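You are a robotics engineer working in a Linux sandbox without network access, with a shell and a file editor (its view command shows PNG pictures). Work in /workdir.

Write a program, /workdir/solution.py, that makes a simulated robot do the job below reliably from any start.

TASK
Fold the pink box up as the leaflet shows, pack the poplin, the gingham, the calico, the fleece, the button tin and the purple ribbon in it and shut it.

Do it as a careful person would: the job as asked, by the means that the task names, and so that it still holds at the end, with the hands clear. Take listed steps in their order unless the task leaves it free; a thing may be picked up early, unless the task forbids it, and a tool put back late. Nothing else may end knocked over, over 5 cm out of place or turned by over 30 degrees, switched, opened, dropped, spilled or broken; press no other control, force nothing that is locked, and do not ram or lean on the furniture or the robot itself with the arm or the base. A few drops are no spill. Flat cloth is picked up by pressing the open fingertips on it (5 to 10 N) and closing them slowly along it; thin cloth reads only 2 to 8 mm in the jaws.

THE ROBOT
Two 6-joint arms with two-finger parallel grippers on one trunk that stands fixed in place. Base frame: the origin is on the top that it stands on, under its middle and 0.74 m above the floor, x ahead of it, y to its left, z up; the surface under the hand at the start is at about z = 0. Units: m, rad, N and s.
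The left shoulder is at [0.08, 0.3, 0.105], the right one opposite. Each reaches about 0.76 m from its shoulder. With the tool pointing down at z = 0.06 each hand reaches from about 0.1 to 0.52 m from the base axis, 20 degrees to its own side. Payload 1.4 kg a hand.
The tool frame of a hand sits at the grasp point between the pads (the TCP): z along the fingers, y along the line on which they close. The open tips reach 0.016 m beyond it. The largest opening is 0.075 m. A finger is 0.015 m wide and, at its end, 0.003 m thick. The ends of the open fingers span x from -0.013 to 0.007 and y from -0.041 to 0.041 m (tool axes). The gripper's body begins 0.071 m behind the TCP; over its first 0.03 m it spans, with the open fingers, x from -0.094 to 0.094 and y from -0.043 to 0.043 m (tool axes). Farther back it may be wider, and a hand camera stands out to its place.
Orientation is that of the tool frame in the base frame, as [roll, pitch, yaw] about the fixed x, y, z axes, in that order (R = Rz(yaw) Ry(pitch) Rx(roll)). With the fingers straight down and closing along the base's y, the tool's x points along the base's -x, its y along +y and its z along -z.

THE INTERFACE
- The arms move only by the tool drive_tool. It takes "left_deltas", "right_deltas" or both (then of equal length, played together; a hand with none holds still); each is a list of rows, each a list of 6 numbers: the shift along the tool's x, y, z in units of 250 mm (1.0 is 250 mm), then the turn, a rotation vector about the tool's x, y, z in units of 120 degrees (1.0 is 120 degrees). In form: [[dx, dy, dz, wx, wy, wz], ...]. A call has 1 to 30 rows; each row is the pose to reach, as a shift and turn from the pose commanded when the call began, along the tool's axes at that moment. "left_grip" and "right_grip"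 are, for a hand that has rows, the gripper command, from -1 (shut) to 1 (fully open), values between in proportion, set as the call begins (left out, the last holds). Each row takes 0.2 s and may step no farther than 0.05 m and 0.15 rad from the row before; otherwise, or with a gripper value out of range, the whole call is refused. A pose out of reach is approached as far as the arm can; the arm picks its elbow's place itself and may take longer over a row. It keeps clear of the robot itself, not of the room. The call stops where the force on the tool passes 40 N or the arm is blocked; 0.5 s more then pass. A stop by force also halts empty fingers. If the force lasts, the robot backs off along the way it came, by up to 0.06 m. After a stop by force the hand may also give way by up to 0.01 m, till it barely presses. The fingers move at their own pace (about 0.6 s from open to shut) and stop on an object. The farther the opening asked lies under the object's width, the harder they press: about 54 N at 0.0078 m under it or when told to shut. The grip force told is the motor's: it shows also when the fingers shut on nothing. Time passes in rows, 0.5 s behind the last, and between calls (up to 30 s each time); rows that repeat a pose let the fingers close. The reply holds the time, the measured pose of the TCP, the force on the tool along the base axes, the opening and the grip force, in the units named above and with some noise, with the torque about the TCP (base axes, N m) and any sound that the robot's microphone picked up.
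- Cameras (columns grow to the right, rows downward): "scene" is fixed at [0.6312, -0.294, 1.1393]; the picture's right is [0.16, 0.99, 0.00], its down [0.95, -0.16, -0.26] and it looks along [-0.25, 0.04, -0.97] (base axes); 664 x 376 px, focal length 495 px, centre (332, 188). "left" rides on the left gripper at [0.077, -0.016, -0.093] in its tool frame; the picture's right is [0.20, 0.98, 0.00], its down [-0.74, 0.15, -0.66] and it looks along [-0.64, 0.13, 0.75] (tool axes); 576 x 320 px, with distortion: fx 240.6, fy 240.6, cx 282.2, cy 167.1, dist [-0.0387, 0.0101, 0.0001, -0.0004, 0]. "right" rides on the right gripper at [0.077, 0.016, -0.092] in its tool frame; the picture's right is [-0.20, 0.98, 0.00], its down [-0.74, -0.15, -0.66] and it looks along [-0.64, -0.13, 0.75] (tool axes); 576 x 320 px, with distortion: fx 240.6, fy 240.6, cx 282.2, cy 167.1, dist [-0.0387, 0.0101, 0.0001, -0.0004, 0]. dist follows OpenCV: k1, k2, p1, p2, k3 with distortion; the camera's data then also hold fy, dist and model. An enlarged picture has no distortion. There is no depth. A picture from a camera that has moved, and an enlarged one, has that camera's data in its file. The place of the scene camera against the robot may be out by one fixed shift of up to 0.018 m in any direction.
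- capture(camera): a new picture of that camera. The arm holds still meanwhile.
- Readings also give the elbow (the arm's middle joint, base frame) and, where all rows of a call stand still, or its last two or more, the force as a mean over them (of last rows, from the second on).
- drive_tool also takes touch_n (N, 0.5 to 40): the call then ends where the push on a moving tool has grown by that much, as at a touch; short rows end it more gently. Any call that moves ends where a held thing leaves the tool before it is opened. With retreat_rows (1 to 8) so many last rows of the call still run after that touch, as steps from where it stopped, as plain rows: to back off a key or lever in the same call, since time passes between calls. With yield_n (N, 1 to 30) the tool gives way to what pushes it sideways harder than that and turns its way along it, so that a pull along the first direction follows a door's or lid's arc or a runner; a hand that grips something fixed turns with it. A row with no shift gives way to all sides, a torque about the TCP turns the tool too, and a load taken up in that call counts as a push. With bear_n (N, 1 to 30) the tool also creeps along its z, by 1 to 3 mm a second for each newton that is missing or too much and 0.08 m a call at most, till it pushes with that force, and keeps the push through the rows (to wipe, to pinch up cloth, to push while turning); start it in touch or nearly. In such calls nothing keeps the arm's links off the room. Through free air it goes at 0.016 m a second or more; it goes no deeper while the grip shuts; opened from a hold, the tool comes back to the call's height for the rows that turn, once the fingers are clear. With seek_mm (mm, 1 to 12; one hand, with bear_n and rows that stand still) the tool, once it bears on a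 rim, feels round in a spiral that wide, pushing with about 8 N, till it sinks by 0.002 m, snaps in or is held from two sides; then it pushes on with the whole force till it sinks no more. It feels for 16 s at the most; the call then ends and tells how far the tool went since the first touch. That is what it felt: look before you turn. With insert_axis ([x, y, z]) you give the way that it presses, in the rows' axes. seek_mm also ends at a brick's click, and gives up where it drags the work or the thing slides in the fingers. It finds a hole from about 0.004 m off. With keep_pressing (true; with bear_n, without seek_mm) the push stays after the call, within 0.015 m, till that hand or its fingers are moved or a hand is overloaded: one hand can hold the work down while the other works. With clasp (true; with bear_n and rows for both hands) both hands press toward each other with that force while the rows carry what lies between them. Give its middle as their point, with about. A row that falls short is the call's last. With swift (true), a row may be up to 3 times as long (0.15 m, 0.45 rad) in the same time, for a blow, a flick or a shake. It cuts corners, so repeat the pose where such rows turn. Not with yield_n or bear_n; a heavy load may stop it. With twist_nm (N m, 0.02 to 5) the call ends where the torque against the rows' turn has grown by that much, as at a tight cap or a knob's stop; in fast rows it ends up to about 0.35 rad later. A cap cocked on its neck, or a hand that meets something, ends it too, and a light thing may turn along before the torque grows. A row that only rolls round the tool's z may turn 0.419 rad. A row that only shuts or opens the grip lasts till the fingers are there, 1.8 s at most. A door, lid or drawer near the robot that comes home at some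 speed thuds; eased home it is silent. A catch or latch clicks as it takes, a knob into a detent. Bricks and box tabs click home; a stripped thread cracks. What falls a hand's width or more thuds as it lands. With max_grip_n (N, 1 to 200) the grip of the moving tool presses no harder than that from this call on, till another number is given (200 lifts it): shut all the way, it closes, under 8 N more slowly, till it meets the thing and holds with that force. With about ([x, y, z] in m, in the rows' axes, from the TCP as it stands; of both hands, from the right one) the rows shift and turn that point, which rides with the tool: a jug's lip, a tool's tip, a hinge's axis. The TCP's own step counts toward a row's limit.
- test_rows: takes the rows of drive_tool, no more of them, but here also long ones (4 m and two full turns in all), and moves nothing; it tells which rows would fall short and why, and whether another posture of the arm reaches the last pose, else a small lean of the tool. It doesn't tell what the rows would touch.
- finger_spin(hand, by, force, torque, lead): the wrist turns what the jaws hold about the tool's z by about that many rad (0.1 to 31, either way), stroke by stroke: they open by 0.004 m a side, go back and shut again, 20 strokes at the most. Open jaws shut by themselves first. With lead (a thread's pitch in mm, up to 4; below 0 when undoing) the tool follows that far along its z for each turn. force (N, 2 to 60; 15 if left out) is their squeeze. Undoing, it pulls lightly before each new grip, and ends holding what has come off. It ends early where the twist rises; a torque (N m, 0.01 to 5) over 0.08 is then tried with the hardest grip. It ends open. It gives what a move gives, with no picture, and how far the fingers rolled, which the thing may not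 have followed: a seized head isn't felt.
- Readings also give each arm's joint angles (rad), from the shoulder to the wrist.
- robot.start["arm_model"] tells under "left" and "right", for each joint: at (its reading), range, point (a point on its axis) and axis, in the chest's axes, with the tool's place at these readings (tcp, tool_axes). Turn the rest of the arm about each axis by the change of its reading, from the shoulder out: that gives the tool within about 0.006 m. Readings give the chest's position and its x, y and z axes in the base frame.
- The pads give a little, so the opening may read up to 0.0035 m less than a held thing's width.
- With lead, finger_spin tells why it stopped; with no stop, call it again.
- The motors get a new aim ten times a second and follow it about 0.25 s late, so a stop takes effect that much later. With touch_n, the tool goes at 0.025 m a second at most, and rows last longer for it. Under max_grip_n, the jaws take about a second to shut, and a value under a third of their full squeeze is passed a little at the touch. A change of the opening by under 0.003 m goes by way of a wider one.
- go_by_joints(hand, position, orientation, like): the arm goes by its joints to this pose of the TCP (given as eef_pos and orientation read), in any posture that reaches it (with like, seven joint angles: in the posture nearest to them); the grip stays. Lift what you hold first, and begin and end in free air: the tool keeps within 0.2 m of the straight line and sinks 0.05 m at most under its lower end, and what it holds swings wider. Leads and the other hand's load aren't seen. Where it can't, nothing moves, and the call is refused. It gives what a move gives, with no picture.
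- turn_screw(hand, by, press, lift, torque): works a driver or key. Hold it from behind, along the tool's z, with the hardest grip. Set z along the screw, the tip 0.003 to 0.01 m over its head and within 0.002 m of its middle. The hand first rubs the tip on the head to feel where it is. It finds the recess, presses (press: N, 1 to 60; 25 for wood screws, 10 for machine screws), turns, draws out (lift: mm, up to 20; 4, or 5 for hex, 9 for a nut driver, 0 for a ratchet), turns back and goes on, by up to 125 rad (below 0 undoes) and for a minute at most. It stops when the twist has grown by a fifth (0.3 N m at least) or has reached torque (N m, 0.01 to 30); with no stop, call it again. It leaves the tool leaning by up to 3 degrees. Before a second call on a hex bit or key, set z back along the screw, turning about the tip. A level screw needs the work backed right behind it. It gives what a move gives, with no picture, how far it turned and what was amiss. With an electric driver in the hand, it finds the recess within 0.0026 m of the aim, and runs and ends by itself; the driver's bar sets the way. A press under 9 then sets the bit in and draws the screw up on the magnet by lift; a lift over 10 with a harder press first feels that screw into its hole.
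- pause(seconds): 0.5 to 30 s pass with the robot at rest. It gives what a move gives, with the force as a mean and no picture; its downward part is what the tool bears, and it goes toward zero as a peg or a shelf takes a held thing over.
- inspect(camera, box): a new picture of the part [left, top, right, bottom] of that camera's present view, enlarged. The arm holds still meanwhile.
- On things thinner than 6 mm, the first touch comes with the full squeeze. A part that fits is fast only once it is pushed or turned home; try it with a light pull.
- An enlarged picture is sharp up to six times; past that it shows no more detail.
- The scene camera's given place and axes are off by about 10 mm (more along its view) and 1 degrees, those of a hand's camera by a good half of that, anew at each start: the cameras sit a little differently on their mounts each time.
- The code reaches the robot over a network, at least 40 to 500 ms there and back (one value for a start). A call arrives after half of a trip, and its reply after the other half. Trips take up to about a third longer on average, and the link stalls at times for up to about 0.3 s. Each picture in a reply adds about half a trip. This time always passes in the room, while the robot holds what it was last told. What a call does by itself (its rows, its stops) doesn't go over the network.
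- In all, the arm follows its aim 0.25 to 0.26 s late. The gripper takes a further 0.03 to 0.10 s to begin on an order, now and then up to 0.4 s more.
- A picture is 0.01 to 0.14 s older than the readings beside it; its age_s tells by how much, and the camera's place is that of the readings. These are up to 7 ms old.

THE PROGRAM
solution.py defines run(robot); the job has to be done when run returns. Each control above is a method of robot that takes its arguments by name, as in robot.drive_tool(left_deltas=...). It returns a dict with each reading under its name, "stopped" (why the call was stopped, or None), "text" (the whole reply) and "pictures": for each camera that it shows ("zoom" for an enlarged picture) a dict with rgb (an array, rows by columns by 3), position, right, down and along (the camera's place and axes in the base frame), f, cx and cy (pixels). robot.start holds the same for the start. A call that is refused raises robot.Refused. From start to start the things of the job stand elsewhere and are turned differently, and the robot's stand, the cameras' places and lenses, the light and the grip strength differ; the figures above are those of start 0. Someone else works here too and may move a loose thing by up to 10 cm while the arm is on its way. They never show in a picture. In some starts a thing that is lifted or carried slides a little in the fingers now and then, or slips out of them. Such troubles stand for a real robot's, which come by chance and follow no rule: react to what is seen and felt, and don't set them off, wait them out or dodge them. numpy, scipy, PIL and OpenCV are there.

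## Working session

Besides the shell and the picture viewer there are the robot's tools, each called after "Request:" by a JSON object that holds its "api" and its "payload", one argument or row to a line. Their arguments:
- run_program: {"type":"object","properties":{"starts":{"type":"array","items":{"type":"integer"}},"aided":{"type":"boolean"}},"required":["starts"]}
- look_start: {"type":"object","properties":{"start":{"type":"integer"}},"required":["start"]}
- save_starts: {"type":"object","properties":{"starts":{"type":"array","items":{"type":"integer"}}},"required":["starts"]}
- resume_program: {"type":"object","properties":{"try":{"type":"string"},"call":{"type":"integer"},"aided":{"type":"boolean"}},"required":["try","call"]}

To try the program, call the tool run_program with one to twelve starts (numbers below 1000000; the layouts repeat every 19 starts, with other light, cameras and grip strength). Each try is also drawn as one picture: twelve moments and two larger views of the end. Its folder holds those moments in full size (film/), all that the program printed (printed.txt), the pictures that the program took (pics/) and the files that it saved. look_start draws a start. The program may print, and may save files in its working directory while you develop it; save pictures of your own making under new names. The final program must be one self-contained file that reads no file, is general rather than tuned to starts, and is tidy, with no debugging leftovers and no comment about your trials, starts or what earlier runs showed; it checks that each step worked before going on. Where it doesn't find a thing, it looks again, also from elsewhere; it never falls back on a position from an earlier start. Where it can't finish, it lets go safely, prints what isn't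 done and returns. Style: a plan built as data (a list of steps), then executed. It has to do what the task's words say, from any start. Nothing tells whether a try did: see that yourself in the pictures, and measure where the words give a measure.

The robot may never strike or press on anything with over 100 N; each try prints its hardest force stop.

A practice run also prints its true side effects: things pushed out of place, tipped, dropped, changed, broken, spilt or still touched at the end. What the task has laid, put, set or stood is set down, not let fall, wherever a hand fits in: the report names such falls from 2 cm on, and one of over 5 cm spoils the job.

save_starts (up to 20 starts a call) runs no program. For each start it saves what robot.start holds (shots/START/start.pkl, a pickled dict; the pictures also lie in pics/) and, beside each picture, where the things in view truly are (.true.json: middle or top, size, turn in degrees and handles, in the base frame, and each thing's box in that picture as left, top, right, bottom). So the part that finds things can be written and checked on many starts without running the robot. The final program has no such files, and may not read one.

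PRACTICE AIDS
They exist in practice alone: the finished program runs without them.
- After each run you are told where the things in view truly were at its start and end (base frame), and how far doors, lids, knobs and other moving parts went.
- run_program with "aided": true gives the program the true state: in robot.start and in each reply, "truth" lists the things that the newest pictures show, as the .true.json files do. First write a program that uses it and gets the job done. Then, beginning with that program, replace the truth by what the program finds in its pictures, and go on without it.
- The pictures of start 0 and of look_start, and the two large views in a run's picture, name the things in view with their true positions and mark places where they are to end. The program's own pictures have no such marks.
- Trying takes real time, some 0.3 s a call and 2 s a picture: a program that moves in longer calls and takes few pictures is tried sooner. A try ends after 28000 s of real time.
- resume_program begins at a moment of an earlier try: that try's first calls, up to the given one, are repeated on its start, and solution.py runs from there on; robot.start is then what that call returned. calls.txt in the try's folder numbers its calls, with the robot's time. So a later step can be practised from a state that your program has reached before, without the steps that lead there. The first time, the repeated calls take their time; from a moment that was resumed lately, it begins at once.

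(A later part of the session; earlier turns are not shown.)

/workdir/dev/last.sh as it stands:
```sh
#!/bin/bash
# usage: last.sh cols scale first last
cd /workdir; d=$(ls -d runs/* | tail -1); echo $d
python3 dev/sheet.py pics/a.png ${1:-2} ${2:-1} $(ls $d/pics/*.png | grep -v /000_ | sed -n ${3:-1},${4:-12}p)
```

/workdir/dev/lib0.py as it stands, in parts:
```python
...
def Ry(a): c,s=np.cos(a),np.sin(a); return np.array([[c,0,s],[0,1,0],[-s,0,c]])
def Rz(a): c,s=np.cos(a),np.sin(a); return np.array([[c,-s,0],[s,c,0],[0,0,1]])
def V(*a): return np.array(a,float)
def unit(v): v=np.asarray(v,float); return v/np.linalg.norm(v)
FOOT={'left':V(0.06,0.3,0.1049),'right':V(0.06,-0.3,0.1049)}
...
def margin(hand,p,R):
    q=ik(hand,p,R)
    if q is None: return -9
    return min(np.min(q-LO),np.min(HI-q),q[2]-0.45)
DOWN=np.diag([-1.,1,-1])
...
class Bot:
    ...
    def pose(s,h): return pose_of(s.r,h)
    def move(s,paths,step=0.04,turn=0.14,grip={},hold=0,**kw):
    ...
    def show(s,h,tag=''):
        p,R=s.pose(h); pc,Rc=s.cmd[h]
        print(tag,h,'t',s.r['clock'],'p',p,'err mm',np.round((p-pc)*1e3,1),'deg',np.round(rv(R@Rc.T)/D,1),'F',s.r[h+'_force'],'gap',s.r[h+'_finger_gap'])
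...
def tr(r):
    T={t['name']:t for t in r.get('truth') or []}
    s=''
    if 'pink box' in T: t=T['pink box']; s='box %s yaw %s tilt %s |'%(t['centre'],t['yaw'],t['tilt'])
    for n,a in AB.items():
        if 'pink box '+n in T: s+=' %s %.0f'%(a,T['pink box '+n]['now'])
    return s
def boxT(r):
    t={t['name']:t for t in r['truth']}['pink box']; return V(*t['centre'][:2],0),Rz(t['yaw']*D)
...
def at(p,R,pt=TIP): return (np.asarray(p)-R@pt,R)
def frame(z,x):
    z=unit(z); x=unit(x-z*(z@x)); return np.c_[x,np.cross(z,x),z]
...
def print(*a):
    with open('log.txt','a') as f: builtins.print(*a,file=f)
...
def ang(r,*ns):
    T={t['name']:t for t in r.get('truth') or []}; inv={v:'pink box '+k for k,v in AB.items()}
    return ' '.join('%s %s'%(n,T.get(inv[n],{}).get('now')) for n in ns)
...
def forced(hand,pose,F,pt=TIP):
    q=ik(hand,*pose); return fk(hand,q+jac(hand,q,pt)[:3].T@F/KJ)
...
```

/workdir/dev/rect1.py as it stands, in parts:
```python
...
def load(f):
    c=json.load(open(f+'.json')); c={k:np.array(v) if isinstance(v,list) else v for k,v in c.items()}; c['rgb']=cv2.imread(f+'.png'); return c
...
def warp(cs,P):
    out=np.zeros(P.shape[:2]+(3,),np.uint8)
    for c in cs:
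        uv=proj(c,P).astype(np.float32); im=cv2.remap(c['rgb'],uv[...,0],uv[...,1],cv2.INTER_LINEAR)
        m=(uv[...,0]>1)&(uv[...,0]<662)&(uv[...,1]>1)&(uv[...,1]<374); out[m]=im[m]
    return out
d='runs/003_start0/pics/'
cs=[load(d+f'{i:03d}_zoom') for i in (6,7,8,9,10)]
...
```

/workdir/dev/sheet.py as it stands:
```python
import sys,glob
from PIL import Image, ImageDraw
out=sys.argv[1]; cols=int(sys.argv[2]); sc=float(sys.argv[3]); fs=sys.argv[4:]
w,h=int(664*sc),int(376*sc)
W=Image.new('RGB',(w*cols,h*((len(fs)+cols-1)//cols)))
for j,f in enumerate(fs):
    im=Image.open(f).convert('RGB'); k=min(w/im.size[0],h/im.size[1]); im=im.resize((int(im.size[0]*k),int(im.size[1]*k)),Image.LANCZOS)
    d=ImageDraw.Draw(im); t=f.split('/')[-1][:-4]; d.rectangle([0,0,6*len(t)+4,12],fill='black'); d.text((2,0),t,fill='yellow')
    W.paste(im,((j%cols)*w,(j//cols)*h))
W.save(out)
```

Request:
{"api": "run_program", "payload": {
  "starts": [4],
  "aided": true
}}

```text
start 4: the program ran to its end; ended at 48 s after 28 calls; force stops 0; side effects: kit box is still touched; picture: runs/010_start4/film.png
truly, at the start (base frame, m): pink box middle [0.268, -0.232, 0.002], turned 81.0 degrees; poplin middle [0.231, 0.073, 0.016], turned 84.0 degrees; pink box inside top [0.267, -0.232, 0.003], turned 81.0 degrees; gingham middle [0.249, 0.183, 0.016], turned 79.0 degrees; calico middle [0.308, 0.061, 0.016], turned 78.0 degrees; fleece middle [0.326, 0.171, 0.016], turned 83.0 degrees; button tin middle [0.386, 0.054, 0.017], turned 81.0 degrees; purple ribbon middle [0.401, 0.153, 0.017], turned 81.0 degrees; pink box inner wall middle [0.403, -0.254, 0.002], turned to 0.0 degrees (shut 90.0, open 0.0); pink box wall top middle [0.381, -0.25, 0.002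], turned to -0.0 degrees (shut 90.0, open 0.0); pink box front wall middle [0.358, -0.247, 0.002], turned to -0.0 degrees (shut 90.0, open 0.0); pink box left front ear middle [0.341, -0.366, 0.002], turned to 0.0 degrees (shut 90.0, open 0.0); pink box left side middle [0.249, -0.352, 0.002], turned to 0.0 degrees (shut 90.0, open 0.0); pink box right front ear middle [0.378, -0.127, 0.002], turned to 0.0 degrees (shut 90.0, open 0.0); goods board middle [0.317, 0.116, 0.004], turned 81.0 degrees; pink box right side middle [0.287, -0.113, 0.002], turned to 0.0 degrees (shut 90.0, open 0.0)
truly, at the end (base frame, m): pink box middle [0.27, -0.226, 0.002], turned 82.0 degrees; poplin middle [0.231, 0.073, 0.016], turned 84.0 degrees; pink box inside top [0.268, -0.226, 0.003], turned 82.0 degrees; gingham middle [0.249, 0.183, 0.016], turned 79.0 degrees; calico middle [0.308, 0.061, 0.016], turned 78.0 degrees; fleece middle [0.326, 0.171, 0.016], turned 83.0 degrees; button tin middle [0.386, 0.054, 0.017], turned 81.0 degrees; purple ribbon middle [0.401, 0.153, 0.017], turned 81.0 degrees; pink box left side middle [0.253, -0.346, 0.002], turned to 0.0 degrees (shut 90.0, open 0.0); pink box back wall middle [0.18, -0.213, 0.002], turned to 0.1 degrees (shut 90.0, open 0.0); pink box left front ear middle [0.344, -0.359, 0.002], turned to 0.2 degrees (shut 90.0, open 0.0); pink box right side middle [0.287, -0.106, 0.002], turned to 0.1 degrees (shut 90.0, open 0.0); pink box front wall middle [0.36, -0.239, 0.002], turned to 0.2 degrees (shut 90.0, open 0.0); pink box left back ear middle [0.163, -0.333, 0.002], turned to 0.4 degrees (shut 90.0, open 0.0); pink box wall top middle [0.383, -0.242, 0.002], turned to -0.0 degrees (shut 90.0, open 0.0); pink box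 right back ear middle [0.198, -0.094, 0.002], turned to 0.1 degrees (shut 90.0, open 0.0)
truly, parts that move: pink box inner wall turns from 90 (shut) to 0 (open) degrees: 0 at the start, 0 to 0 on the way, 0 at the end; pink box wall top turns from 90 (shut) to 0 (open) degrees: -0 at the start, -0 to -0 on the way, -0 at the end; pink box front wall turns from 90 (shut) to 0 (open) degrees: -0 at the start, -0 to 0.2 on the way, 0.2 at the end; pink box left front ear turns from 90 (shut) to 0 (open) degrees: 0 at the start, 0 to 0.2 on the way, 0.2 at the end; pink box left side turns from 90 (shut) to 0 (open) degrees: 0 at the start, 0 to 2.1 on the way, 0 at the end; pink box right front ear turns from 90 (shut) to 0 (open) degrees: 0 at the start, 0 to 0 on the way, 0 at the end; pink box right side turns from 90 (shut) to 0 (open) degrees: 0 at the start, 0 to 0.1 on the way, 0.1 at the end; pink box back wall turns from 90 (shut) to 0 (open) degrees: -0 at the start, -0 to 0.1 on the way, 0.1 at the end
```

```bash
cd /workdir; d=$(ls -d runs/* | tail -1); cat $d/log.txt; dev/last.sh 3 0.8
```

```text
 r tip [ 250.5 -357.5   39.4] err [2.5 0.4 0.6] F [0.1, -0.1, 1.9]
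 l tip [ 269.4 -234.7   43.1] err [ 1.4 -2.7  3.1] F [1.0, -4.1, 0.9]
 l tip [ 263.3 -224.2   10.3] err [ 36.1 -96.5 105.1] F [-0.74, -1.95, 20.76]
box [0.268, -0.232, 0.002] yaw 81.0 tilt 0 | LS 0 RS 0 BW 0 FW 0 LBE 0 RBE 0 LFE 0 WT -0
--- 50 10
LS 0.0 [-16.   -0.4   4.2] [0. 0. 2.] [-1.  -0.5  5.1] [  1. -17.  -5.  22.  -2.   6.]
LS 0.0 [33.   7.2 17.9] [0. 0. 2.] [-1.1 -0.9 -0.5] [-2.  3. -1. -6.  7. -4.]
LS 0.0 [32.7  8.7 19.9] [0. 0. 2.] [-1.3 -1.  -0.4] [-6.  5.  4. -5.  5. -3.]
LS 0.0 [-9.5  1.3  8.8] [0. 0. 2.] [-0.1 -0.  -0.2] [-2.  5.  4.  1. -1. -4.]
LS 0.0
--- 35 10
LS 0.0 [-17.   -1.7   2. ] [0. 0. 2.] [-2.  -1.4  4.1] [ -1.  -6. -10.  13.  -0.   3.]
LS 0.0 [41.4 12.4 14.7] [0. 0. 2.] [-0.8 -1.2  0. ] [-3.  4. -1.  0.  2. -8.]
LS 0.0 [41.1 10.1 15.4] [0. 0. 2.] [-0.4 -1.   0.2] [  9.   4.   0. -10.   3.  14.]
LS 0.0 [-9.4  1.2  9.2] [0. 0. 2.] [ 0.1 -0.   0.1] [-1. -1.  6. -1. -3. -6.]
LS 0.0
--- 15 10
LS 0.0 [-14.6  -1.2   0.3] [0. 0. 2.] [-0.4  0.   0.9] [ 3. -3. -4.  3.  1.  4.]
LS 0.0 [ 9.1  1.5 -0.5] [ 1. -1.  2.] [-9.3 -0.1  1.4] [-30.   1. -11. -35. 135. -41.]
LS 0.0 [ 5.8 -1.7 -0. ] [ 6. -1.  2.] [-9.7 -1.5  1.2] [-30.   4. -12. -40. 150. -43.]
LS 0.1 [ 5.8 -1.6  0.1] [ 6. -1.  2.] [-8.8 -0.9 -0.8] [-29.   5.  -7. -47. 152. -44.]
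LS 1.4 [ 5.5 -1.8  1. ] [ 6. -1.  2.] [-8.4 -0.4 -1.5] [-30.   6.  -6. -50. 152. -45.]
LS 2.1 [ 5.9 -1.7  1.7] [ 6. -1.  2.] [-8.2 -0.8 -1.3] [-29.   7.  -3. -54. 151. -44.]
LS 0.2 [38.8  8.6 10.2] [ 6. -1.  2.] [-0.6 -0.3 -0.3] [ -5.   5.  -3.  -0.  19. -13.]
LS 0.2 [-8.1  0.9 10.8] [ 6. -1.  2.] [ 0.2  0.8 -0.4] [ 5. -1. -2.  6. -1.  7.]
LS 0.0
runs/010_start4
```

```bash
cd /workdir; cat > dev/e4.py <<'EOF'
def run(robot):
    b=Bot(robot); h='right'; L='left'
    c,B=boxT(b.r)
    ph=c+B@V(0.0,0,0); u=unit((ph-FOOT[L])*V(1,1,0))
    RL=frame(u*np.sin(38*D)-V(0,0,np.cos(38*D)),-u)
    PAD=V(0,-0.0375,0.016)
    p=c+B@V(-0.16,0,0); R=B@Ry(-30*D)@Rz(-90*D)@DOWN
    b.move({h:[at(p+V(0,0,0.08),R,PAD),at(p+V(0,0,0.02),R,PAD)],L:[at(ph+V(0,0,0.10),RL),at(ph+V(0,0,0.04),RL)]},grip={h:1,L:0.5}); b.show(h); b.show(L)
    b.move({L:[forced(L,at(ph+V(0,0,0.018),RL),V(0,0,-f)) for f in (0,5,10,15)]},step=0.02,hold=2); b.show(L)
    r=robot.capture(camera=h); print(tr(r))
    for tilt,P,dn in ((15,2,1),(15,2,1),(15,4,1),(5,3,1),(30,3,1),(45,3,1)):
        c,B=boxT(b.r); print('---',tilt,P)
        R=B@Ry(-tilt*D)@Rz(-90*D)@DOWN
        e=c+B@V(-0.1415+0.007,-0.03,-0.001+0.010*np.sin(tilt*D))
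        def ps(x,z,F=V(0,0,0)): return forced(h,at(e+B@V(x,0,z),R,PAD),B@F,PAD)
        def go(*poses,step=0.03):
            b.move({h:list(poses)},step=step,hold=2); p,R1=b.pose(h); c1=V(*{t['name']:t for t in b.r['truth']}['pink box']['centre'])
            print(ang(b.r,'LS'),np.round(1e3*B.T@(p+R1@PAD-e),1),np.round(B.T@b.r[h+'_mean force'],1))
            return B.T@(p+R1@PAD-e)
        b.move({h:[ps(-0.015,0.015),ps(-0.015,0,V(0,0,-dn))]},step=0.008)
        e=e+B@go(ps(0,0,V(0,0,-dn)),ps(0,0,V(P,0,-dn)),step=0.006)
        for a in (3,6,9,12,16,20,25,30,40):
            x=go(ps(0.04-0.04*np.cos(a*D),0.04*np.sin(a*D),P*V(np.cos(a*D),0,-np.sin(a*D))+V(0,0,min(2,a/4))))
            if {t['name']:t for t in b.r['truth']}['pink box left side']['now']<1.5 and a>4: break
        else: robot.capture(camera=h); go(ps(-0.01,0.01)); return
        go(ps(-0.01,0.01))
EOF
cat dev/lib0.py dev/e4.py > solution.py
```

```text
(no output)
```

Request:
{"api": "run_program", "payload": {
  "starts": [4],
  "aided": true
}}

```text
start 4: the program ran to its end; ended at 53 s after 33 calls; force stops 0; side effects: kit box is still touched; picture: runs/011_start4/film.png
truly, at the start (base frame, m): pink box middle [0.268, -0.232, 0.002], turned 81.0 degrees; poplin middle [0.231, 0.073, 0.016], turned 84.0 degrees; pink box inside top [0.267, -0.232, 0.003], turned 81.0 degrees; gingham middle [0.249, 0.183, 0.016], turned 79.0 degrees; calico middle [0.308, 0.061, 0.016], turned 78.0 degrees; fleece middle [0.326, 0.171, 0.016], turned 83.0 degrees; button tin middle [0.386, 0.054, 0.017], turned 81.0 degrees; purple ribbon middle [0.401, 0.153, 0.017], turned 81.0 degrees; pink box inner wall middle [0.403, -0.254, 0.002], turned to 0.0 degrees (shut 90.0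, open 0.0); pink box wall top middle [0.381, -0.25, 0.002], turned to -0.0 degrees (shut 90.0, open 0.0); pink box front wall middle [0.358, -0.247, 0.002], turned to -0.0 degrees (shut 90.0, open 0.0); pink box left front ear middle [0.341, -0.366, 0.002], turned to 0.0 degrees (shut 90.0, open 0.0); pink box left side middle [0.249, -0.352, 0.002], turned to 0.0 degrees (shut 90.0, open 0.0); pink box right front ear middle [0.378, -0.127, 0.002], turned to 0.0 degrees (shut 90.0, open 0.0); goods board middle [0.317, 0.116, 0.004], turned 81.0 degrees; pink box right side middle [0.287, -0.113, 0.002], turned to 0.0 degrees (shut 90.0, open 0.0)
truly, at the end (base frame, m): pink box middle [0.268, -0.232, 0.002], turned 81.0 degrees; poplin middle [0.231, 0.073, 0.016], turned 84.0 degrees; pink box inside top [0.267, -0.232, 0.003], turned 81.0 degrees; gingham middle [0.249, 0.183, 0.016], turned 79.0 degrees; calico middle [0.308, 0.061, 0.016], turned 78.0 degrees; fleece middle [0.326, 0.171, 0.016], turned 83.0 degrees; button tin middle [0.386, 0.054, 0.017], turned 81.0 degrees; purple ribbon middle [0.401, 0.153, 0.017], turned 81.0 degrees; pink box left side middle [0.249, -0.352, 0.002], turned to 0.0 degrees (shut 90.0, open 0.0); pink box left front ear middle [0.341, -0.366, 0.002], turned to 0.0 degrees (shut 90.0, open 0.0); pink box back wall middle [0.178, -0.218, 0.002], turned to 0.0 degrees (shut 90.0, open 0.0); pink box right side middle [0.287, -0.113, 0.002], turned to 0.0 degrees (shut 90.0, open 0.0); pink box front wall middle [0.358, -0.247, 0.002], turned to 0.0 degrees (shut 90.0, open 0.0); pink box left back ear middle [0.16, -0.337, 0.002], turned to 0.0 degrees (shut 90.0, open 0.0); pink box wall top middle [0.381, -0.25, 0.002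], turned to -0.0 degrees (shut 90.0, open 0.0); pink box right back ear middle [0.198, -0.099, 0.002], turned to 0.0 degrees (shut 90.0, open 0.0)
truly, parts that move: pink box inner wall turns from 90 (shut) to 0 (open) degrees: 0 at the start, 0 to 0 on the way, 0 at the end; pink box wall top turns from 90 (shut) to 0 (open) degrees: -0 at the start, -0 to -0 on the way, -0 at the end; pink box front wall turns from 90 (shut) to 0 (open) degrees: -0 at the start, -0 to -0 on the way, 0 at the end; pink box left front ear turns from 90 (shut) to 0 (open) degrees: 0 at the start, 0 to 0 on the way, 0 at the end; pink box left side turns from 90 (shut) to 0 (open) degrees: 0 at the start, 0 to 2.2 on the way, 0 at the end; pink box right front ear turns from 90 (shut) to 0 (open) degrees: 0 at the start, 0 to 0 on the way, 0 at the end; pink box right side turns from 90 (shut) to 0 (open) degrees: 0 at the start, 0 to 0 on the way, 0 at the end; pink box back wall turns from 90 (shut) to 0 (open) degrees: -0 at the start, -0 to -0 on the way, 0 at the end
```

```bash
cd /workdir; d=$(ls -d runs/* | tail -1); cat $d/log.txt
```

```text
 r tip [ 250.3 -357.7   39. ] err [2.2 0.3 0.3] F [0.4, -0.2, 1.8]
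 l tip [ 270.1 -234.1   43.4] err [ 2.1 -2.1  3.4] F [0.7, -3.6, 1.1]
 l tip [ 265.2 -226.7   13.9] err [ 26.8 -70.4  85.9] F [-0.56, -0.5, 15.59]
box [0.268, -0.232, 0.002] yaw 81.0 tilt 0 | LS 0 RS 0 BW 0 FW 0 LBE 0 RBE 0 LFE 0 WT 0
--- 15 2
LS 0.0 [-0.9  0.2 -1. ] [-2.6  0.8 -0.4]
LS 1.0 [-0.1  0.3  0.9] [-1.7  0.8 -1.5]
LS 0.4 [5.8 2.1 4.5] [-0.3 -0.1 -0.6]
LS 0.4 [-8.9  0.3  8.4] [ 0.5  0.8 -0.5]
--- 15 2
LS 0.6 [-1.2  0.9 -0.8] [-2.  -0.2 -0.3]
LS 0.9 [-0.3  1.3  1.6] [-1.4 -0.2 -0.8]
LS 0.2 [5.7 2.2 3.8] [-0.3  0.3 -0.7]
LS 0.2 [-7.6 -1.3  9.4] [ 0.2  1.4 -0.6]
--- 15 4
LS 0.2 [-0.4  2.2 -0. ] [-3.7 -0.5  0.2]
LS 0.0 [13.2  2.   3.5] [-1.5 -1.   0.3]
LS 0.0 [15.2  5.5  4.6] [-0.4 -0.  -0.9]
LS 0.0 [-9.5  1.3  8.6] [ 0.  -0.1 -0.4]
--- 5 3
LS 0.6 [-1.4  0.3 -0.2] [-4.7 -0.4 -0.4]
LS 2.2 [0.  0.5 1.4] [-3.  -0.1 -1.6]
LS 1.4 [9.8 1.1 3.9] [-0.4  0.  -0.3]
LS 1.4 [-10.8   0.8   9.9] [-0.3  0.2 -0.8]
--- 30 3
LS 0.5 [-0.1 -2.2 -0.1] [-3.5 -1.4  2.3]
LS 0.5 [ 0.2 -0.2  1.1] [-3.6  0.7 -0.4]
LS 0.0 [13.   4.2  7.6] [-0.3 -0.4 -0.7]
LS 0.0 [-9.6 -0.2 10.3] [0.8 0.8 0. ]
--- 45 3
LS 0.0 [-0.7 -1.4  0.7] [-3.3 -0.5  1.8]
LS 0.0 [9.9 1.7 8.2] [-0.7  0.5 -0. ]
LS 0.0 [12.8  4.8 10.3] [-0.2 -0.5 -0.1]
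LS 0.0 [-7.7  0.4  9.1] [ 1.4  1.3 -0.2]
```

```bash
cd /workdir; cat > dev/e5.py <<'EOF'
def run(robot):
    b=Bot(robot); h='right'; L='left'
    c,B=boxT(b.r)
    ph=c+B@V(0.0,-0.045,0); u=unit((ph-FOOT[L])*V(1,1,0))
    RL=frame(u*np.sin(42*D)-V(0,0,np.cos(42*D)),-u)
    PAD=V(0,-0.0375,0.016)
    R=B@Ry(-12*D)@Rz(-90*D)@DOWN
    p=c+B@V(-0.155,0,0); print(margin(h,*at(p+V(0,0,0.02),R,PAD)),margin(L,*at(ph,RL)))
    b.move({h:[at(V(0.42,-0.29,0.05),B@Rz(-90*D)@DOWN),at(p+V(0,0,0.02),R,PAD)],L:[at(ph+V(0,0,0.10),RL),at(ph+V(0,0,0.04),RL)]},grip={h:1,L:0.0}); b.show(h); b.show(L)
    b.move({L:[forced(L,at(ph+V(0,0,0.018),RL),V(0,0,-f)) for f in (0,5,10,15)]},step=0.02,hold=2); b.show(L)
    r=robot.capture(camera=h); print(tr(r))
    c,B=boxT(b.r); P=4
    e=c+B@V(-0.1415,0.02,0)
    def ps(x,z,F=V(0,0,0)): return forced(h,at(e+B@V(x,0,z),R,PAD),B@F,PAD)
    def go(*poses,step=0.03):
        b.move({h:list(poses)},step=step,hold=3); p,R1=b.pose(h); c1=V(*{t['name']:t for t in b.r['truth']}['pink box']['centre'])
        print(ang(b.r,'LS'),np.round(1e3*B.T@(p+R1@PAD-e),1),np.round(B.T@b.r[h+'_mean force'],1),np.round(1e3*B.T@(c1-c)))
        return B.T@(p+R1@PAD-e)
    go(ps(-0.015,0.015),ps(-0.015,-0.009),step=0.008)
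    go(ps(0,-0.009),ps(0,-0.009,V(P,0,0)),step=0.006)
    robot.capture(camera=h)
    for a in (3,6,9,12,16,20,25,30,40):
        x=go(ps(0.04-0.04*np.cos(a*D),0.04*np.sin(a*D)-0.009,P*V(1,0,0)))
    robot.capture(camera=h)
    go(ps(-0.01,0.01),ps(-0.01,0.002))
    for x,z in ((0.01,0.003),(0.02,0.008),(0.03,0.015),(0.04,0.022),(0.05,0.022),(0.06,0.022),(0.07,0.02)):
        go(ps(x,z),step=0.01); go(ps(0,z))
    b.r=robot.pause(seconds=10); print(tr(b.r))
    robot.capture(camera=h)
EOF
cat dev/lib0.py dev/e5.py > solution.py
```

```text
(no output)
```

Request:
{"api": "run_program", "payload": {
  "starts": [0],
  "aided": true
}}

```text
start 0: the program ran to its end; ended at 78 s after 33 calls; force stops 0; side effects: kit box front is still touched; picture: runs/012_start0/film.png
truly, at the start (base frame, m): pink box middle [0.357, -0.29, 0.002], turned -179.0 degrees; poplin middle [0.311, 0.153, 0.016], turned -5.0 degrees; pink box inside top [0.357, -0.292, 0.003], turned -179.0 degrees; gingham middle [0.421, 0.137, 0.016], turned -10.0 degrees; calico middle [0.3, 0.076, 0.016], turned -11.0 degrees; fleece middle [0.411, 0.06, 0.016], turned -6.0 degrees; button tin middle [0.296, -0.003, 0.017], turned -8.0 degrees; purple ribbon middle [0.395, -0.016, 0.017], turned -8.0 degrees; pink box left side middle [0.479, -0.289, 0.002], turned to 0.0 degrees (shut 90.0, open 0.0); pink box back wall middle [0.358, -0.382, 0.002], turned to -0.0 degrees (shut 90.0, open 0.0); pink box front wall middle [0.356, -0.199, 0.002], turned to -0.0 degrees (shut 90.0, open 0.0); pink box left back ear middle [0.479, -0.379, 0.002], turned to 0.0 degrees (shut 90.0, open 0.0); pink box left front ear middle [0.477, -0.197, 0.002], turned to 0.0 degrees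 (shut 90.0, open 0.0); pink box wall top middle [0.356, -0.176, 0.002], turned to -0.0 degrees (shut 90.0, open 0.0); pink box inner wall middle [0.356, -0.154, 0.002], turned to 0.0 degrees (shut 90.0, open 0.0); pink box right side middle [0.236, -0.292, 0.002], turned to 0.0 degrees (shut 90.0, open 0.0)
truly, at the end (base frame, m): pink box middle [0.32, -0.307, 0.002], turned 179.0 degrees; poplin middle [0.311, 0.153, 0.016], turned -5.0 degrees; pink box inside top [0.32, -0.309, 0.003], turned 179.0 degrees; gingham middle [0.421, 0.137, 0.016], turned -10.0 degrees; calico middle [0.3, 0.076, 0.016], turned -11.0 degrees; fleece middle [0.411, 0.06, 0.016], turned -6.0 degrees; button tin middle [0.296, -0.003, 0.017], turned -8.0 degrees; purple ribbon middle [0.395, -0.016, 0.017], turned -8.0 degrees; pink box front wall middle [0.321, -0.216, 0.002], turned to 0.1 degrees (shut 90.0, open 0.0); pink box wall top middle [0.322, -0.193, 0.002], turned to 0.1 degrees (shut 90.0, open 0.0); pink box left side middle [0.441, -0.309, 0.002], turned to 1.1 degrees (shut 90.0, open 0.0); pink box inner wall middle [0.322, -0.17, 0.002], turned to 0.0 degrees (shut 90.0, open 0.0); pink box left front ear middle [0.442, -0.217, 0.002], turned to 1.2 degrees (shut 90.0, open 0.0); pink box left back ear middle [0.439, -0.4, 0.002], turned to -0.0 degrees (shut 90.0, open 0.0); pink box right front ear middle [0.2, -0.212, 0.002], turned to 1.2 degrees (shut 90.0, open 0.0); pink box right side middle [0.198, -0.305, 0.002], turned to 0.1 degrees (shut 90.0, open 0.0)
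truly, parts that move: pink box left side turns from 90 (shut) to 0 (open) degrees: 0 at the start, 0 to 4.2 on the way, 1.1 at the end; pink box back wall turns from 90 (shut) to 0 (open) degrees: -0 at the start, -1.2 to -0 on the way, -0.2 at the end; pink box front wall turns from 90 (shut) to 0 (open) degrees: -0 at the start, -0 to 2 on the way, 0.1 at the end; pink box left back ear turns from 90 (shut) to 0 (open) degrees: 0 at the start, 0 to 0 on the way, -0 at the end; pink box left front ear turns from 90 (shut) to 0 (open) degrees: 0 at the start, 0 to 1.6 on the way, 1.2 at the end; pink box wall top turns from 90 (shut) to 0 (open) degrees: -0 at the start, -0 to 0.1 on the way, 0.1 at the end; pink box inner wall turns from 90 (shut) to 0 (open) degrees: 0 at the start, 0 to 0 on the way, 0 at the end; pink box right side turns from 90 (shut) to 0 (open) degrees: 0 at the start, 0 to 0.1 on the way, 0.1 at the end
```

```bash
cd /workdir; d=$(ls -d runs/* | tail -1); cat $d/log.txt; dev/last.sh 2 0.8
```

```text
-0.0035778907867816123 0.5891028628801167
STOPPED stopped in row 14 (left hand): the arm was blocked (arm near the other arm); the commanded pose is now the measured one
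 r tip [ 416.  -292.    55.5] err [-0.  0.  0.] F [-0.2, 0.0, 0.3]
 l tip [ 360.9 -177.3   95.4] err [-0.  0. -0.] F [0.5, -1.0, -0.9]
 l tip [ 376.2 -223.8   32.7] err [ 61.8 -55.8 121.6] F [-0.5, 7.8, 12.0]
box [0.357, -0.29, 0.002] yaw -179.0 tilt 0 | LS 0 BW -0 FW -0 LBE 0 LFE 0 RFE 0 WT -0 IW 0
LS 0.0 [-16.   -0.2  -6.6] [ 0.6 -0.3  0.3] [0. 1. 2.]
LS 1.1 [11.   1.8 -9.5] [-4.6  0.5  0. ] [4. 3. 2.]
LS 1.1 [11.   1.7 -9.4] [-2.9  0.6 -1.4] [4. 3. 2.]
LS 1.1 [11.1  1.7 -9.3] [-1.7  0.7 -2. ] [4. 3. 2.]
LS 1.1 [11.1  1.7 -9. ] [-1.7  0.8 -2.5] [5. 3. 2.]
LS 2.0 [11.   1.7 -8.1] [-1.7  0.9 -2.2] [5. 3. 2.]
LS 3.1 [11.3  1.6 -6.3] [-3.7  1.  -2.8] [5. 3. 2.]
LS 3.0 [11.3  1.6 -5.8] [-2.8  0.7 -2.8] [5. 3. 2.]
LS 3.6 [11.   1.8 -2.9] [-3.   0.5 -3.6] [5. 3. 2.]
LS 4.2 [11.1  1.8  0.4] [-3.7  0.5 -3.6] [6. 4. 3.]
LS 3.6 [17.8  6.8  4.1] [-4.7  2.1 -4. ] [13.  6.  4.]
LS 1.1 [-11.4   0.3   5.3] [0.2 0.2 0.6] [13.  7.  2.]
LS 1.1 [ 5.7 -0.3  2.4] [-2.9  0.7 -0.2] [13.  7.  2.]
LS 1.1 [-2.1 -0.4  6.2] [ 2.7  0.4 -0.3] [13.  7.  2.]
LS 1.1 [6.  2.  5.9] [-4.6  1.4 -0.7] [13.  7.  2.]
LS 1.1 [-1.4 -1.  10.1] [ 3.4  0.3 -0.5] [13.  7.  2.]
LS 1.1 [ 1.2  5.1 15.9] [-8.1  2.2 -0.8] [18.  9.  2.]
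LS 1.1 [-1.4 -0.  18.8] [ 2.4  0.2 -0.2] [18.  9.  2.]
LS 1.1 [ 1.   4.7 25.4] [-9.   2.4 -0.4] [24. 12.  2.]
LS 1.1 [-1.   1.5 25.5] [ 1.9  0.6 -0.1] [24. 12.  2.]
LS 1.1 [-0.3  4.  36.6] [-10.6   2.6   3.8] [29. 13.  2.]
LS 1.1 [ 0.5  1.7 21.7] [ 2.2  0.4 -0.6] [29. 13.  2.]
LS 1.1 [ 4.   5.1 39. ] [-12.    3.1   4.3] [36. 15.  2.]
LS 1.1 [-0.2  0.2 24.3] [ 2.2  0.3 -0.4] [36. 15.  2.]
LS 1.1 [ 2.5  2.8 43.5] [-13.6   2.7   6.1] [37. 16.  2.]
LS 1.1 [-0.8  0.6 23.8] [ 2.   0.3 -0. ] [38. 16.  2.]
box [0.32, -0.307, 0.002] yaw 179.0 tilt 0 | LS 1 RS 0 FW 0 LBE -0 LFE 1 RFE 1 WT 0 IW 0
runs/012_start0
```

```bash
cd /workdir; d=$(ls -d runs/* | tail -1); python3 dev/sheet.py pics/a.png 3 0.8 $(ls $d/pics/*.png | grep -v /000_) $(ls $d/film/*.png | sed -n '5p;10p')
```

```text
(no output)
```

View /workdir/pics/a.png

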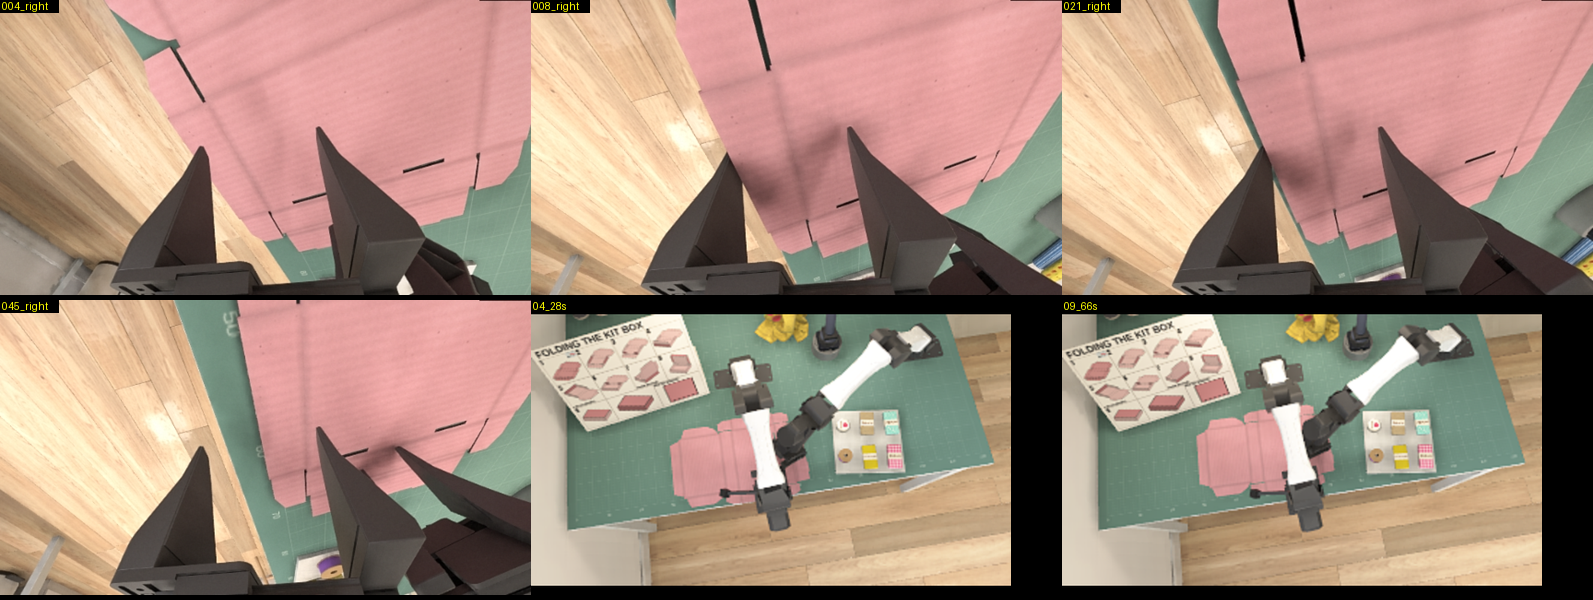

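```bash
cd /workdir; cat > dev/e5.py <<'EOF'
def run(robot):
    b=Bot(robot); h='right'; L='left'
    c,B=boxT(b.r)
    ph=c+B@V(0.03,-0.04,0); u=unit((ph-FOOT[L])*V(1,1,0))
    RL=frame(u*np.sin(42*D)-V(0,0,np.cos(42*D)),-u)
    PAD=V(0,-0.003,0.016)
    R=B@Ry(-7*D)@Rz(-90*D)@DOWN
    p=c+B@V(-0.145,0.04,0); print(margin(h,*at(p+V(0,0,0.02),R,PAD)),margin(L,*at(ph,RL)))
    PAD=V(0,-0.0375,0.016); R=B@Ry(-12*D)@Rz(-90*D)@DOWN
    b.move({h:[at(V(0.42,-0.33,0.05),B@Rz(-90*D)@DOWN),at(p+V(0,0,0.015),R,PAD)]},grip={h:1})
    b.move({L:[at(ph+V(0,0,0.07)-0.1*u,RL),at(ph+V(0,0,0.04),RL)]},grip={L:-1}); b.show(h); b.show(L)
    b.move({L:[forced(L,at(ph+V(0,0,0.018),RL),V(0,0,-f)) for f in (0,5,10,15)]},step=0.02,hold=2); b.show(L)
    r=robot.capture(camera=h); print(tr(r))
    c,B=boxT(b.r); P=6
    e=c+B@V(-0.1415+0.007,0.04,0)
    def ps(x,z,F=V(0,0,0)): return forced(h,at(e+B@V(x,0,z),R,PAD),B@F,PAD)
    def go(*poses,step=0.03):
        b.move({h:list(poses)},step=step,hold=3); p,R1=b.pose(h); c1=V(*{t['name']:t for t in b.r['truth']}['pink box']['centre'])
        print(ang(b.r,'LS'),np.round(1e3*B.T@(p+R1@PAD-e),1),np.round(B.T@b.r[h+'_mean force'],1),np.round(1e3*B.T@(c1-c)))
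        return B.T@(p+R1@PAD-e)
    go(ps(-0.01,0.015),ps(-0.01,-0.009),step=0.008)
    go(ps(0,-0.009),ps(0,-0.009,V(P,0,0)),step=0.006)
    robot.capture(camera=h)
    for a in (3,6,9,12,16,20,25,30,40,50):
        x=go(ps(0.04-0.04*np.cos(a*D),0.04*np.sin(a*D)-0.009,V(P*min(1,(60-a)/40),0,min(2,a/5))))
    robot.capture(camera=h)
    go(ps(-0.005,0.02),ps(-0.005,0.004))
    for x,z in ((0.03,0.015),(0.04,0.022),(0.05,0.022),(0.06,0.022),(0.07,0.02)):
        go(ps(x,z),step=0.01); go(ps(0,z))
    b.r=robot.pause(seconds=10); print(tr(b.r))
    robot.capture(camera=h)
EOF
cat dev/lib0.py dev/e5.py > solution.py
```

```text
(no output)
```

Request:
{"api": "run_program", "payload": {
  "starts": [0],
  "aided": true
}}

```text
start 0: the program ran to its end; ended at 75 s after 31 calls; force stops 0; side effects: kit box is still touched; picture: runs/013_start0/film.png
truly, at the start (base frame, m): pink box middle [0.357, -0.29, 0.002], turned -179.0 degrees; poplin middle [0.311, 0.153, 0.016], turned -5.0 degrees; pink box inside top [0.357, -0.292, 0.003], turned -179.0 degrees; gingham middle [0.421, 0.137, 0.016], turned -10.0 degrees; calico middle [0.3, 0.076, 0.016], turned -11.0 degrees; fleece middle [0.411, 0.06, 0.016], turned -6.0 degrees; button tin middle [0.296, -0.003, 0.017], turned -8.0 degrees; purple ribbon middle [0.395, -0.016, 0.017], turned -8.0 degrees; pink box left side middle [0.479, -0.289, 0.002], turned to 0.0 degrees (shut 90.0, open 0.0); pink box back wall middle [0.358, -0.382, 0.002], turned to -0.0 degrees (shut 90.0, open 0.0); pink box front wall middle [0.356, -0.199, 0.002], turned to -0.0 degrees (shut 90.0, open 0.0); pink box left back ear middle [0.479, -0.379, 0.002], turned to 0.0 degrees (shut 90.0, open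 0.0); pink box left front ear middle [0.477, -0.197, 0.002], turned to 0.0 degrees (shut 90.0, open 0.0); pink box wall top middle [0.356, -0.176, 0.002], turned to -0.0 degrees (shut 90.0, open 0.0); pink box inner wall middle [0.356, -0.154, 0.002], turned to 0.0 degrees (shut 90.0, open 0.0); pink box right side middle [0.236, -0.292, 0.002], turned to 0.0 degrees (shut 90.0, open 0.0)
truly, at the end (base frame, m): pink box middle [0.352, -0.294, 0.002], turned 178.0 degrees; poplin middle [0.311, 0.153, 0.016], turned -5.0 degrees; pink box inside top [0.352, -0.295, 0.003], turned 178.0 degrees; gingham middle [0.421, 0.137, 0.016], turned -10.0 degrees; calico middle [0.3, 0.076, 0.016], turned -11.0 degrees; fleece middle [0.411, 0.06, 0.016], turned -6.0 degrees; button tin middle [0.296, -0.003, 0.017], turned -8.0 degrees; purple ribbon middle [0.395, -0.016, 0.017], turned -8.0 degrees; pink box front wall middle [0.355, -0.202, 0.002], turned to 0.9 degrees (shut 90.0, open 0.0); pink box left side middle [0.473, -0.298, 0.002], turned to 0.0 degrees (shut 90.0, open 0.0); pink box wall top middle [0.356, -0.179, 0.002], turned to -0.0 degrees (shut 90.0, open 0.0); pink box left back ear middle [0.47, -0.388, 0.002], turned to 0.0 degrees (shut 90.0, open 0.0); pink box inner wall middle [0.357, -0.157, 0.003], turned to -0.0 degrees (shut 90.0, open 0.0); pink box right front ear middle [0.235, -0.197, 0.002], turned to 0.9 degrees (shut 90.0, open 0.0); pink box right side middle [0.231, -0.289, 0.002], turned to 0.1 degrees (shut 90.0, open 0.0); pink box left front ear middle [0.476, -0.205, 0.002], turned to 0.0 degrees (shut 90.0, open 0.0)
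truly, parts that move: pink box left side turns from 90 (shut) to 0 (open) degrees: 0 at the start, 0 to 13.6 on the way, 0 at the end; pink box back wall turns from 90 (shut) to 0 (open) degrees: -0 at the start, -0.8 to -0 on the way, -0 at the end; pink box front wall turns from 90 (shut) to 0 (open) degrees: -0 at the start, -0 to 1 on the way, 0.9 at the end; pink box left back ear turns from 90 (shut) to 0 (open) degrees: 0 at the start, 0 to 0 on the way, 0 at the end; pink box left front ear turns from 90 (shut) to 0 (open) degrees: 0 at the start, 0 to 0 on the way, 0 at the end; pink box wall top turns from 90 (shut) to 0 (open) degrees: -0 at the start, -0 to -0 on the way, -0 at the end; pink box inner wall turns from 90 (shut) to 0 (open) degrees: 0 at the start, 0 to 0 on the way, -0 at the end; pink box right side turns from 90 (shut) to 0 (open) degrees: 0 at the start, 0 to 0.1 on the way, 0.1 at the end
```

```bash
cd /workdir; d=$(ls -d runs/* | tail -1); cat $d/log.txt; dev/last.sh 2 0.8
```

```text
0.10090200099601976 0.6698019433009323
 r tip [ 465.9 -328.3   23.2] err [-0.1 -0.2  0.4] F [-1.0, -0.2, -0.3]
 l tip [ 324.7 -248.6   41.4] err [-1.6  2.   1.4] F [2.6, -2.7, -0.3]
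 l tip [ 320.1 -243.3   10. ] err [ 32.  -71.8  96.9] F [-0.34, 0.11, 15.48]
box [0.357, -0.29, 0.002] yaw -179.0 tilt 0 | LS 0 RS 0 BW 0 FW 0 LBE 0 RFE 0 WT -0 IW -0
LS 0.0 [-10.2  -0.6  -6.2] [-0.5 -0.2  0.2] [0. 0. 2.]
LS 2.4 [  2.3   2.5 -10.9] [-6.3  0.6 -0.8] [1. 1. 2.]
LS 2.7 [  2.8   2.9 -10.5] [-5.8  1.  -1.4] [2. 1. 2.]
LS 7.0 [ 5.   4.8 -7.4] [-5.2  0.6 -2.8] [3. 2. 2.]
LS 7.1 [ 5.   4.6 -7.2] [-4.7  0.9 -4.2] [3. 2. 2.]
LS 7.8 [ 5.2  4.4 -6.6] [-4.2  0.6 -4.3] [3. 2. 2.]
LS 7.8 [ 5.   4.7 -6.3] [-6.   0.6 -5.2] [3. 2. 2.]
LS 7.8 [ 5.   4.4 -6.2] [-8.4  0.9 -5.1] [3. 2. 2.]
LS 11.1 [ 4.9  4.5 -2.5] [-4.4  1.  -5.5] [3. 2. 2.]
LS 12.7 [4.8 5.  1.5] [-3.3  0.8 -5. ] [4. 3. 2.]
LS 13.6 [ 4.1  4.9 10.4] [-4.9  1.  -3.9] [4. 3. 2.]
LS 0.0 [22.8  2.7 25.6] [-0.8  0.3 -0.3] [5. 3. 2.]
LS 0.0 [-5.3  0.8  4.8] [-0.3 -0.1 -0.1] [5. 3. 2.]
LS 0.0 [30.1  0.7 12.9] [-2.2  0.1  0. ] [5. 3. 2.]
LS 0.0 [-1.2  0.3 16.2] [ 2.6  0.  -0.5] [5. 3. 2.]
LS 0.0 [40.6  0.5 19.2] [-2.2 -0.4  0.1] [5. 3. 2.]
LS 0.0 [ 0.5  0.1 23.6] [ 2.1 -0.1 -0.3] [5. 4. 2.]
LS 0.0 [50.8  0.8 20.4] [-1.6 -0.1  0.2] [5. 4. 2.]
LS 0.0 [-0.6 -0.1 23.9] [ 1.9  0.3 -0.5] [5. 4. 2.]
LS 0.0 [49.1 -0.  21.6] [-4.7 -0.   0.4] [5. 4. 2.]
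LS 0.0 [ 0.4 -0.9 23.5] [ 2.1  0.3 -0.5] [5. 4. 2.]
LS 0.0 [56.7  1.6 18.2] [-4.1  0.3 -0.2] [5. 4. 2.]
LS 0.0 [-0.   0.4 22.2] [ 1.7  0.4 -0.4] [5. 4. 2.]
box [0.352, -0.294, 0.002] yaw 178.0 tilt 0 | LS 0 RS 0 FW 1 LBE 0 LFE 0 RFE 1 WT -0 IW -0
runs/013_start0
```

```bash
cd /workdir; cat > dev/top.py <<'EOF'
exec(open('dev/rect1.py').read().split("d='runs")[0]); print=builtins.print
s=0.003
xs=np.arange(-0.15,0.66,s); ys=np.arange(-0.85,0.35,s)
Y,X=np.meshgrid(ys,xs); P=np.stack([X,Y,0*X],-1)
ims=[]
for i in range(19):
    im=warp([load(f'shots/{i}/pics/000_scene')],P); f=im.astype(float)
    g=(f[...,1]-f[...,2]>8)&(f[...,1]>f[...,0]-3)
    pts=[(ys[u],xs[np.nonzero(g[:,u])[0].max()]) for u in range(80,330) if g[:,u].any()]
    pts=np.array(pts); best=max(((np.sum(abs(pts[:,1]-a*(pts[:,0]+.3)-b)<0.003),a,b) for a in np.arange(-.2,.2,.005) for b in np.arange(.4,.65,.002)))
    print(i,best[0],'slope deg %.1f x at y=-.3: %.3f'%(best[1]/D,best[2]),end=' | ')
    for x in (0,.2,.4,.6): cv2.line(im,(0,int((x+.15)/s)),(999,int((x+.15)/s)),(255,255,255),1)
    for y in (-.6,-.3,0,.3): cv2.line(im,(int((y+.85)/s),0),(int((y+.85)/s),999),(255,255,255),1)
    cv2.putText(im,str(i),(5,260),0,0.8,(0,0,255),2); ims.append(im)
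ims.append(0*im)
cv2.imwrite('pics/a.png',np.vstack([np.hstack(ims[k:k+4]) for k in range(0,20,4)]))
d='runs/003_start0/pics/'
c=load(d+'006_zoom'); s=0.0005
ys=np.arange(-0.25,0.38,s); xs=np.arange(-0.12,0.19,s)
Y,X=np.meshgrid(ys,xs); P=np.stack([X,Y,0*X],-1)@Rz(-179.2*D).T+V(0.357,-0.29,0)
im=warp([c],P); cv2.imwrite('pics/b.png',im)
EOF
python3 dev/top.py
```

```text
0 141 slope deg 0.3 x at y=-.3: 0.488 | 1 227 slope deg 0.3 x at y=-.3: 0.476 | 2 231 slope deg -0.6 x at y=-.3: 0.566 | 3 225 slope deg -0.3 x at y=-.3: 0.486 | 4 223 slope deg 0.0 x at y=-.3: 0.486 | 5 250 slope deg 0.3 x at y=-.3: 0.530 | 6 250 slope deg 0.3 x at y=-.3: 0.494 | 7 208 slope deg 0.9 x at y=-.3: 0.470 | 8 204 slope deg -0.3 x at y=-.3: 0.462 | 9 225 slope deg 0.0 x at y=-.3: 0.482 | 10 208 slope deg 0.9 x at y=-.3: 0.550 | 11 250 slope deg -0.3 x at y=-.3: 0.530 | 12 179 slope deg 0.0 x at y=-.3: 0.554 | 13 164 slope deg 0.3 x at y=-.3: 0.470 | 14 140 slope deg 0.0 x at y=-.3: 0.488 | 15 250 slope deg 0.3 x at y=-.3: 0.542 | 16 215 slope deg 0.3 x at y=-.3: 0.512 | 17 193 slope deg -0.9 x at y=-.3: 0.496 | 18 234 slope deg -0.6 x at y=-.3: 0.498 | 
```

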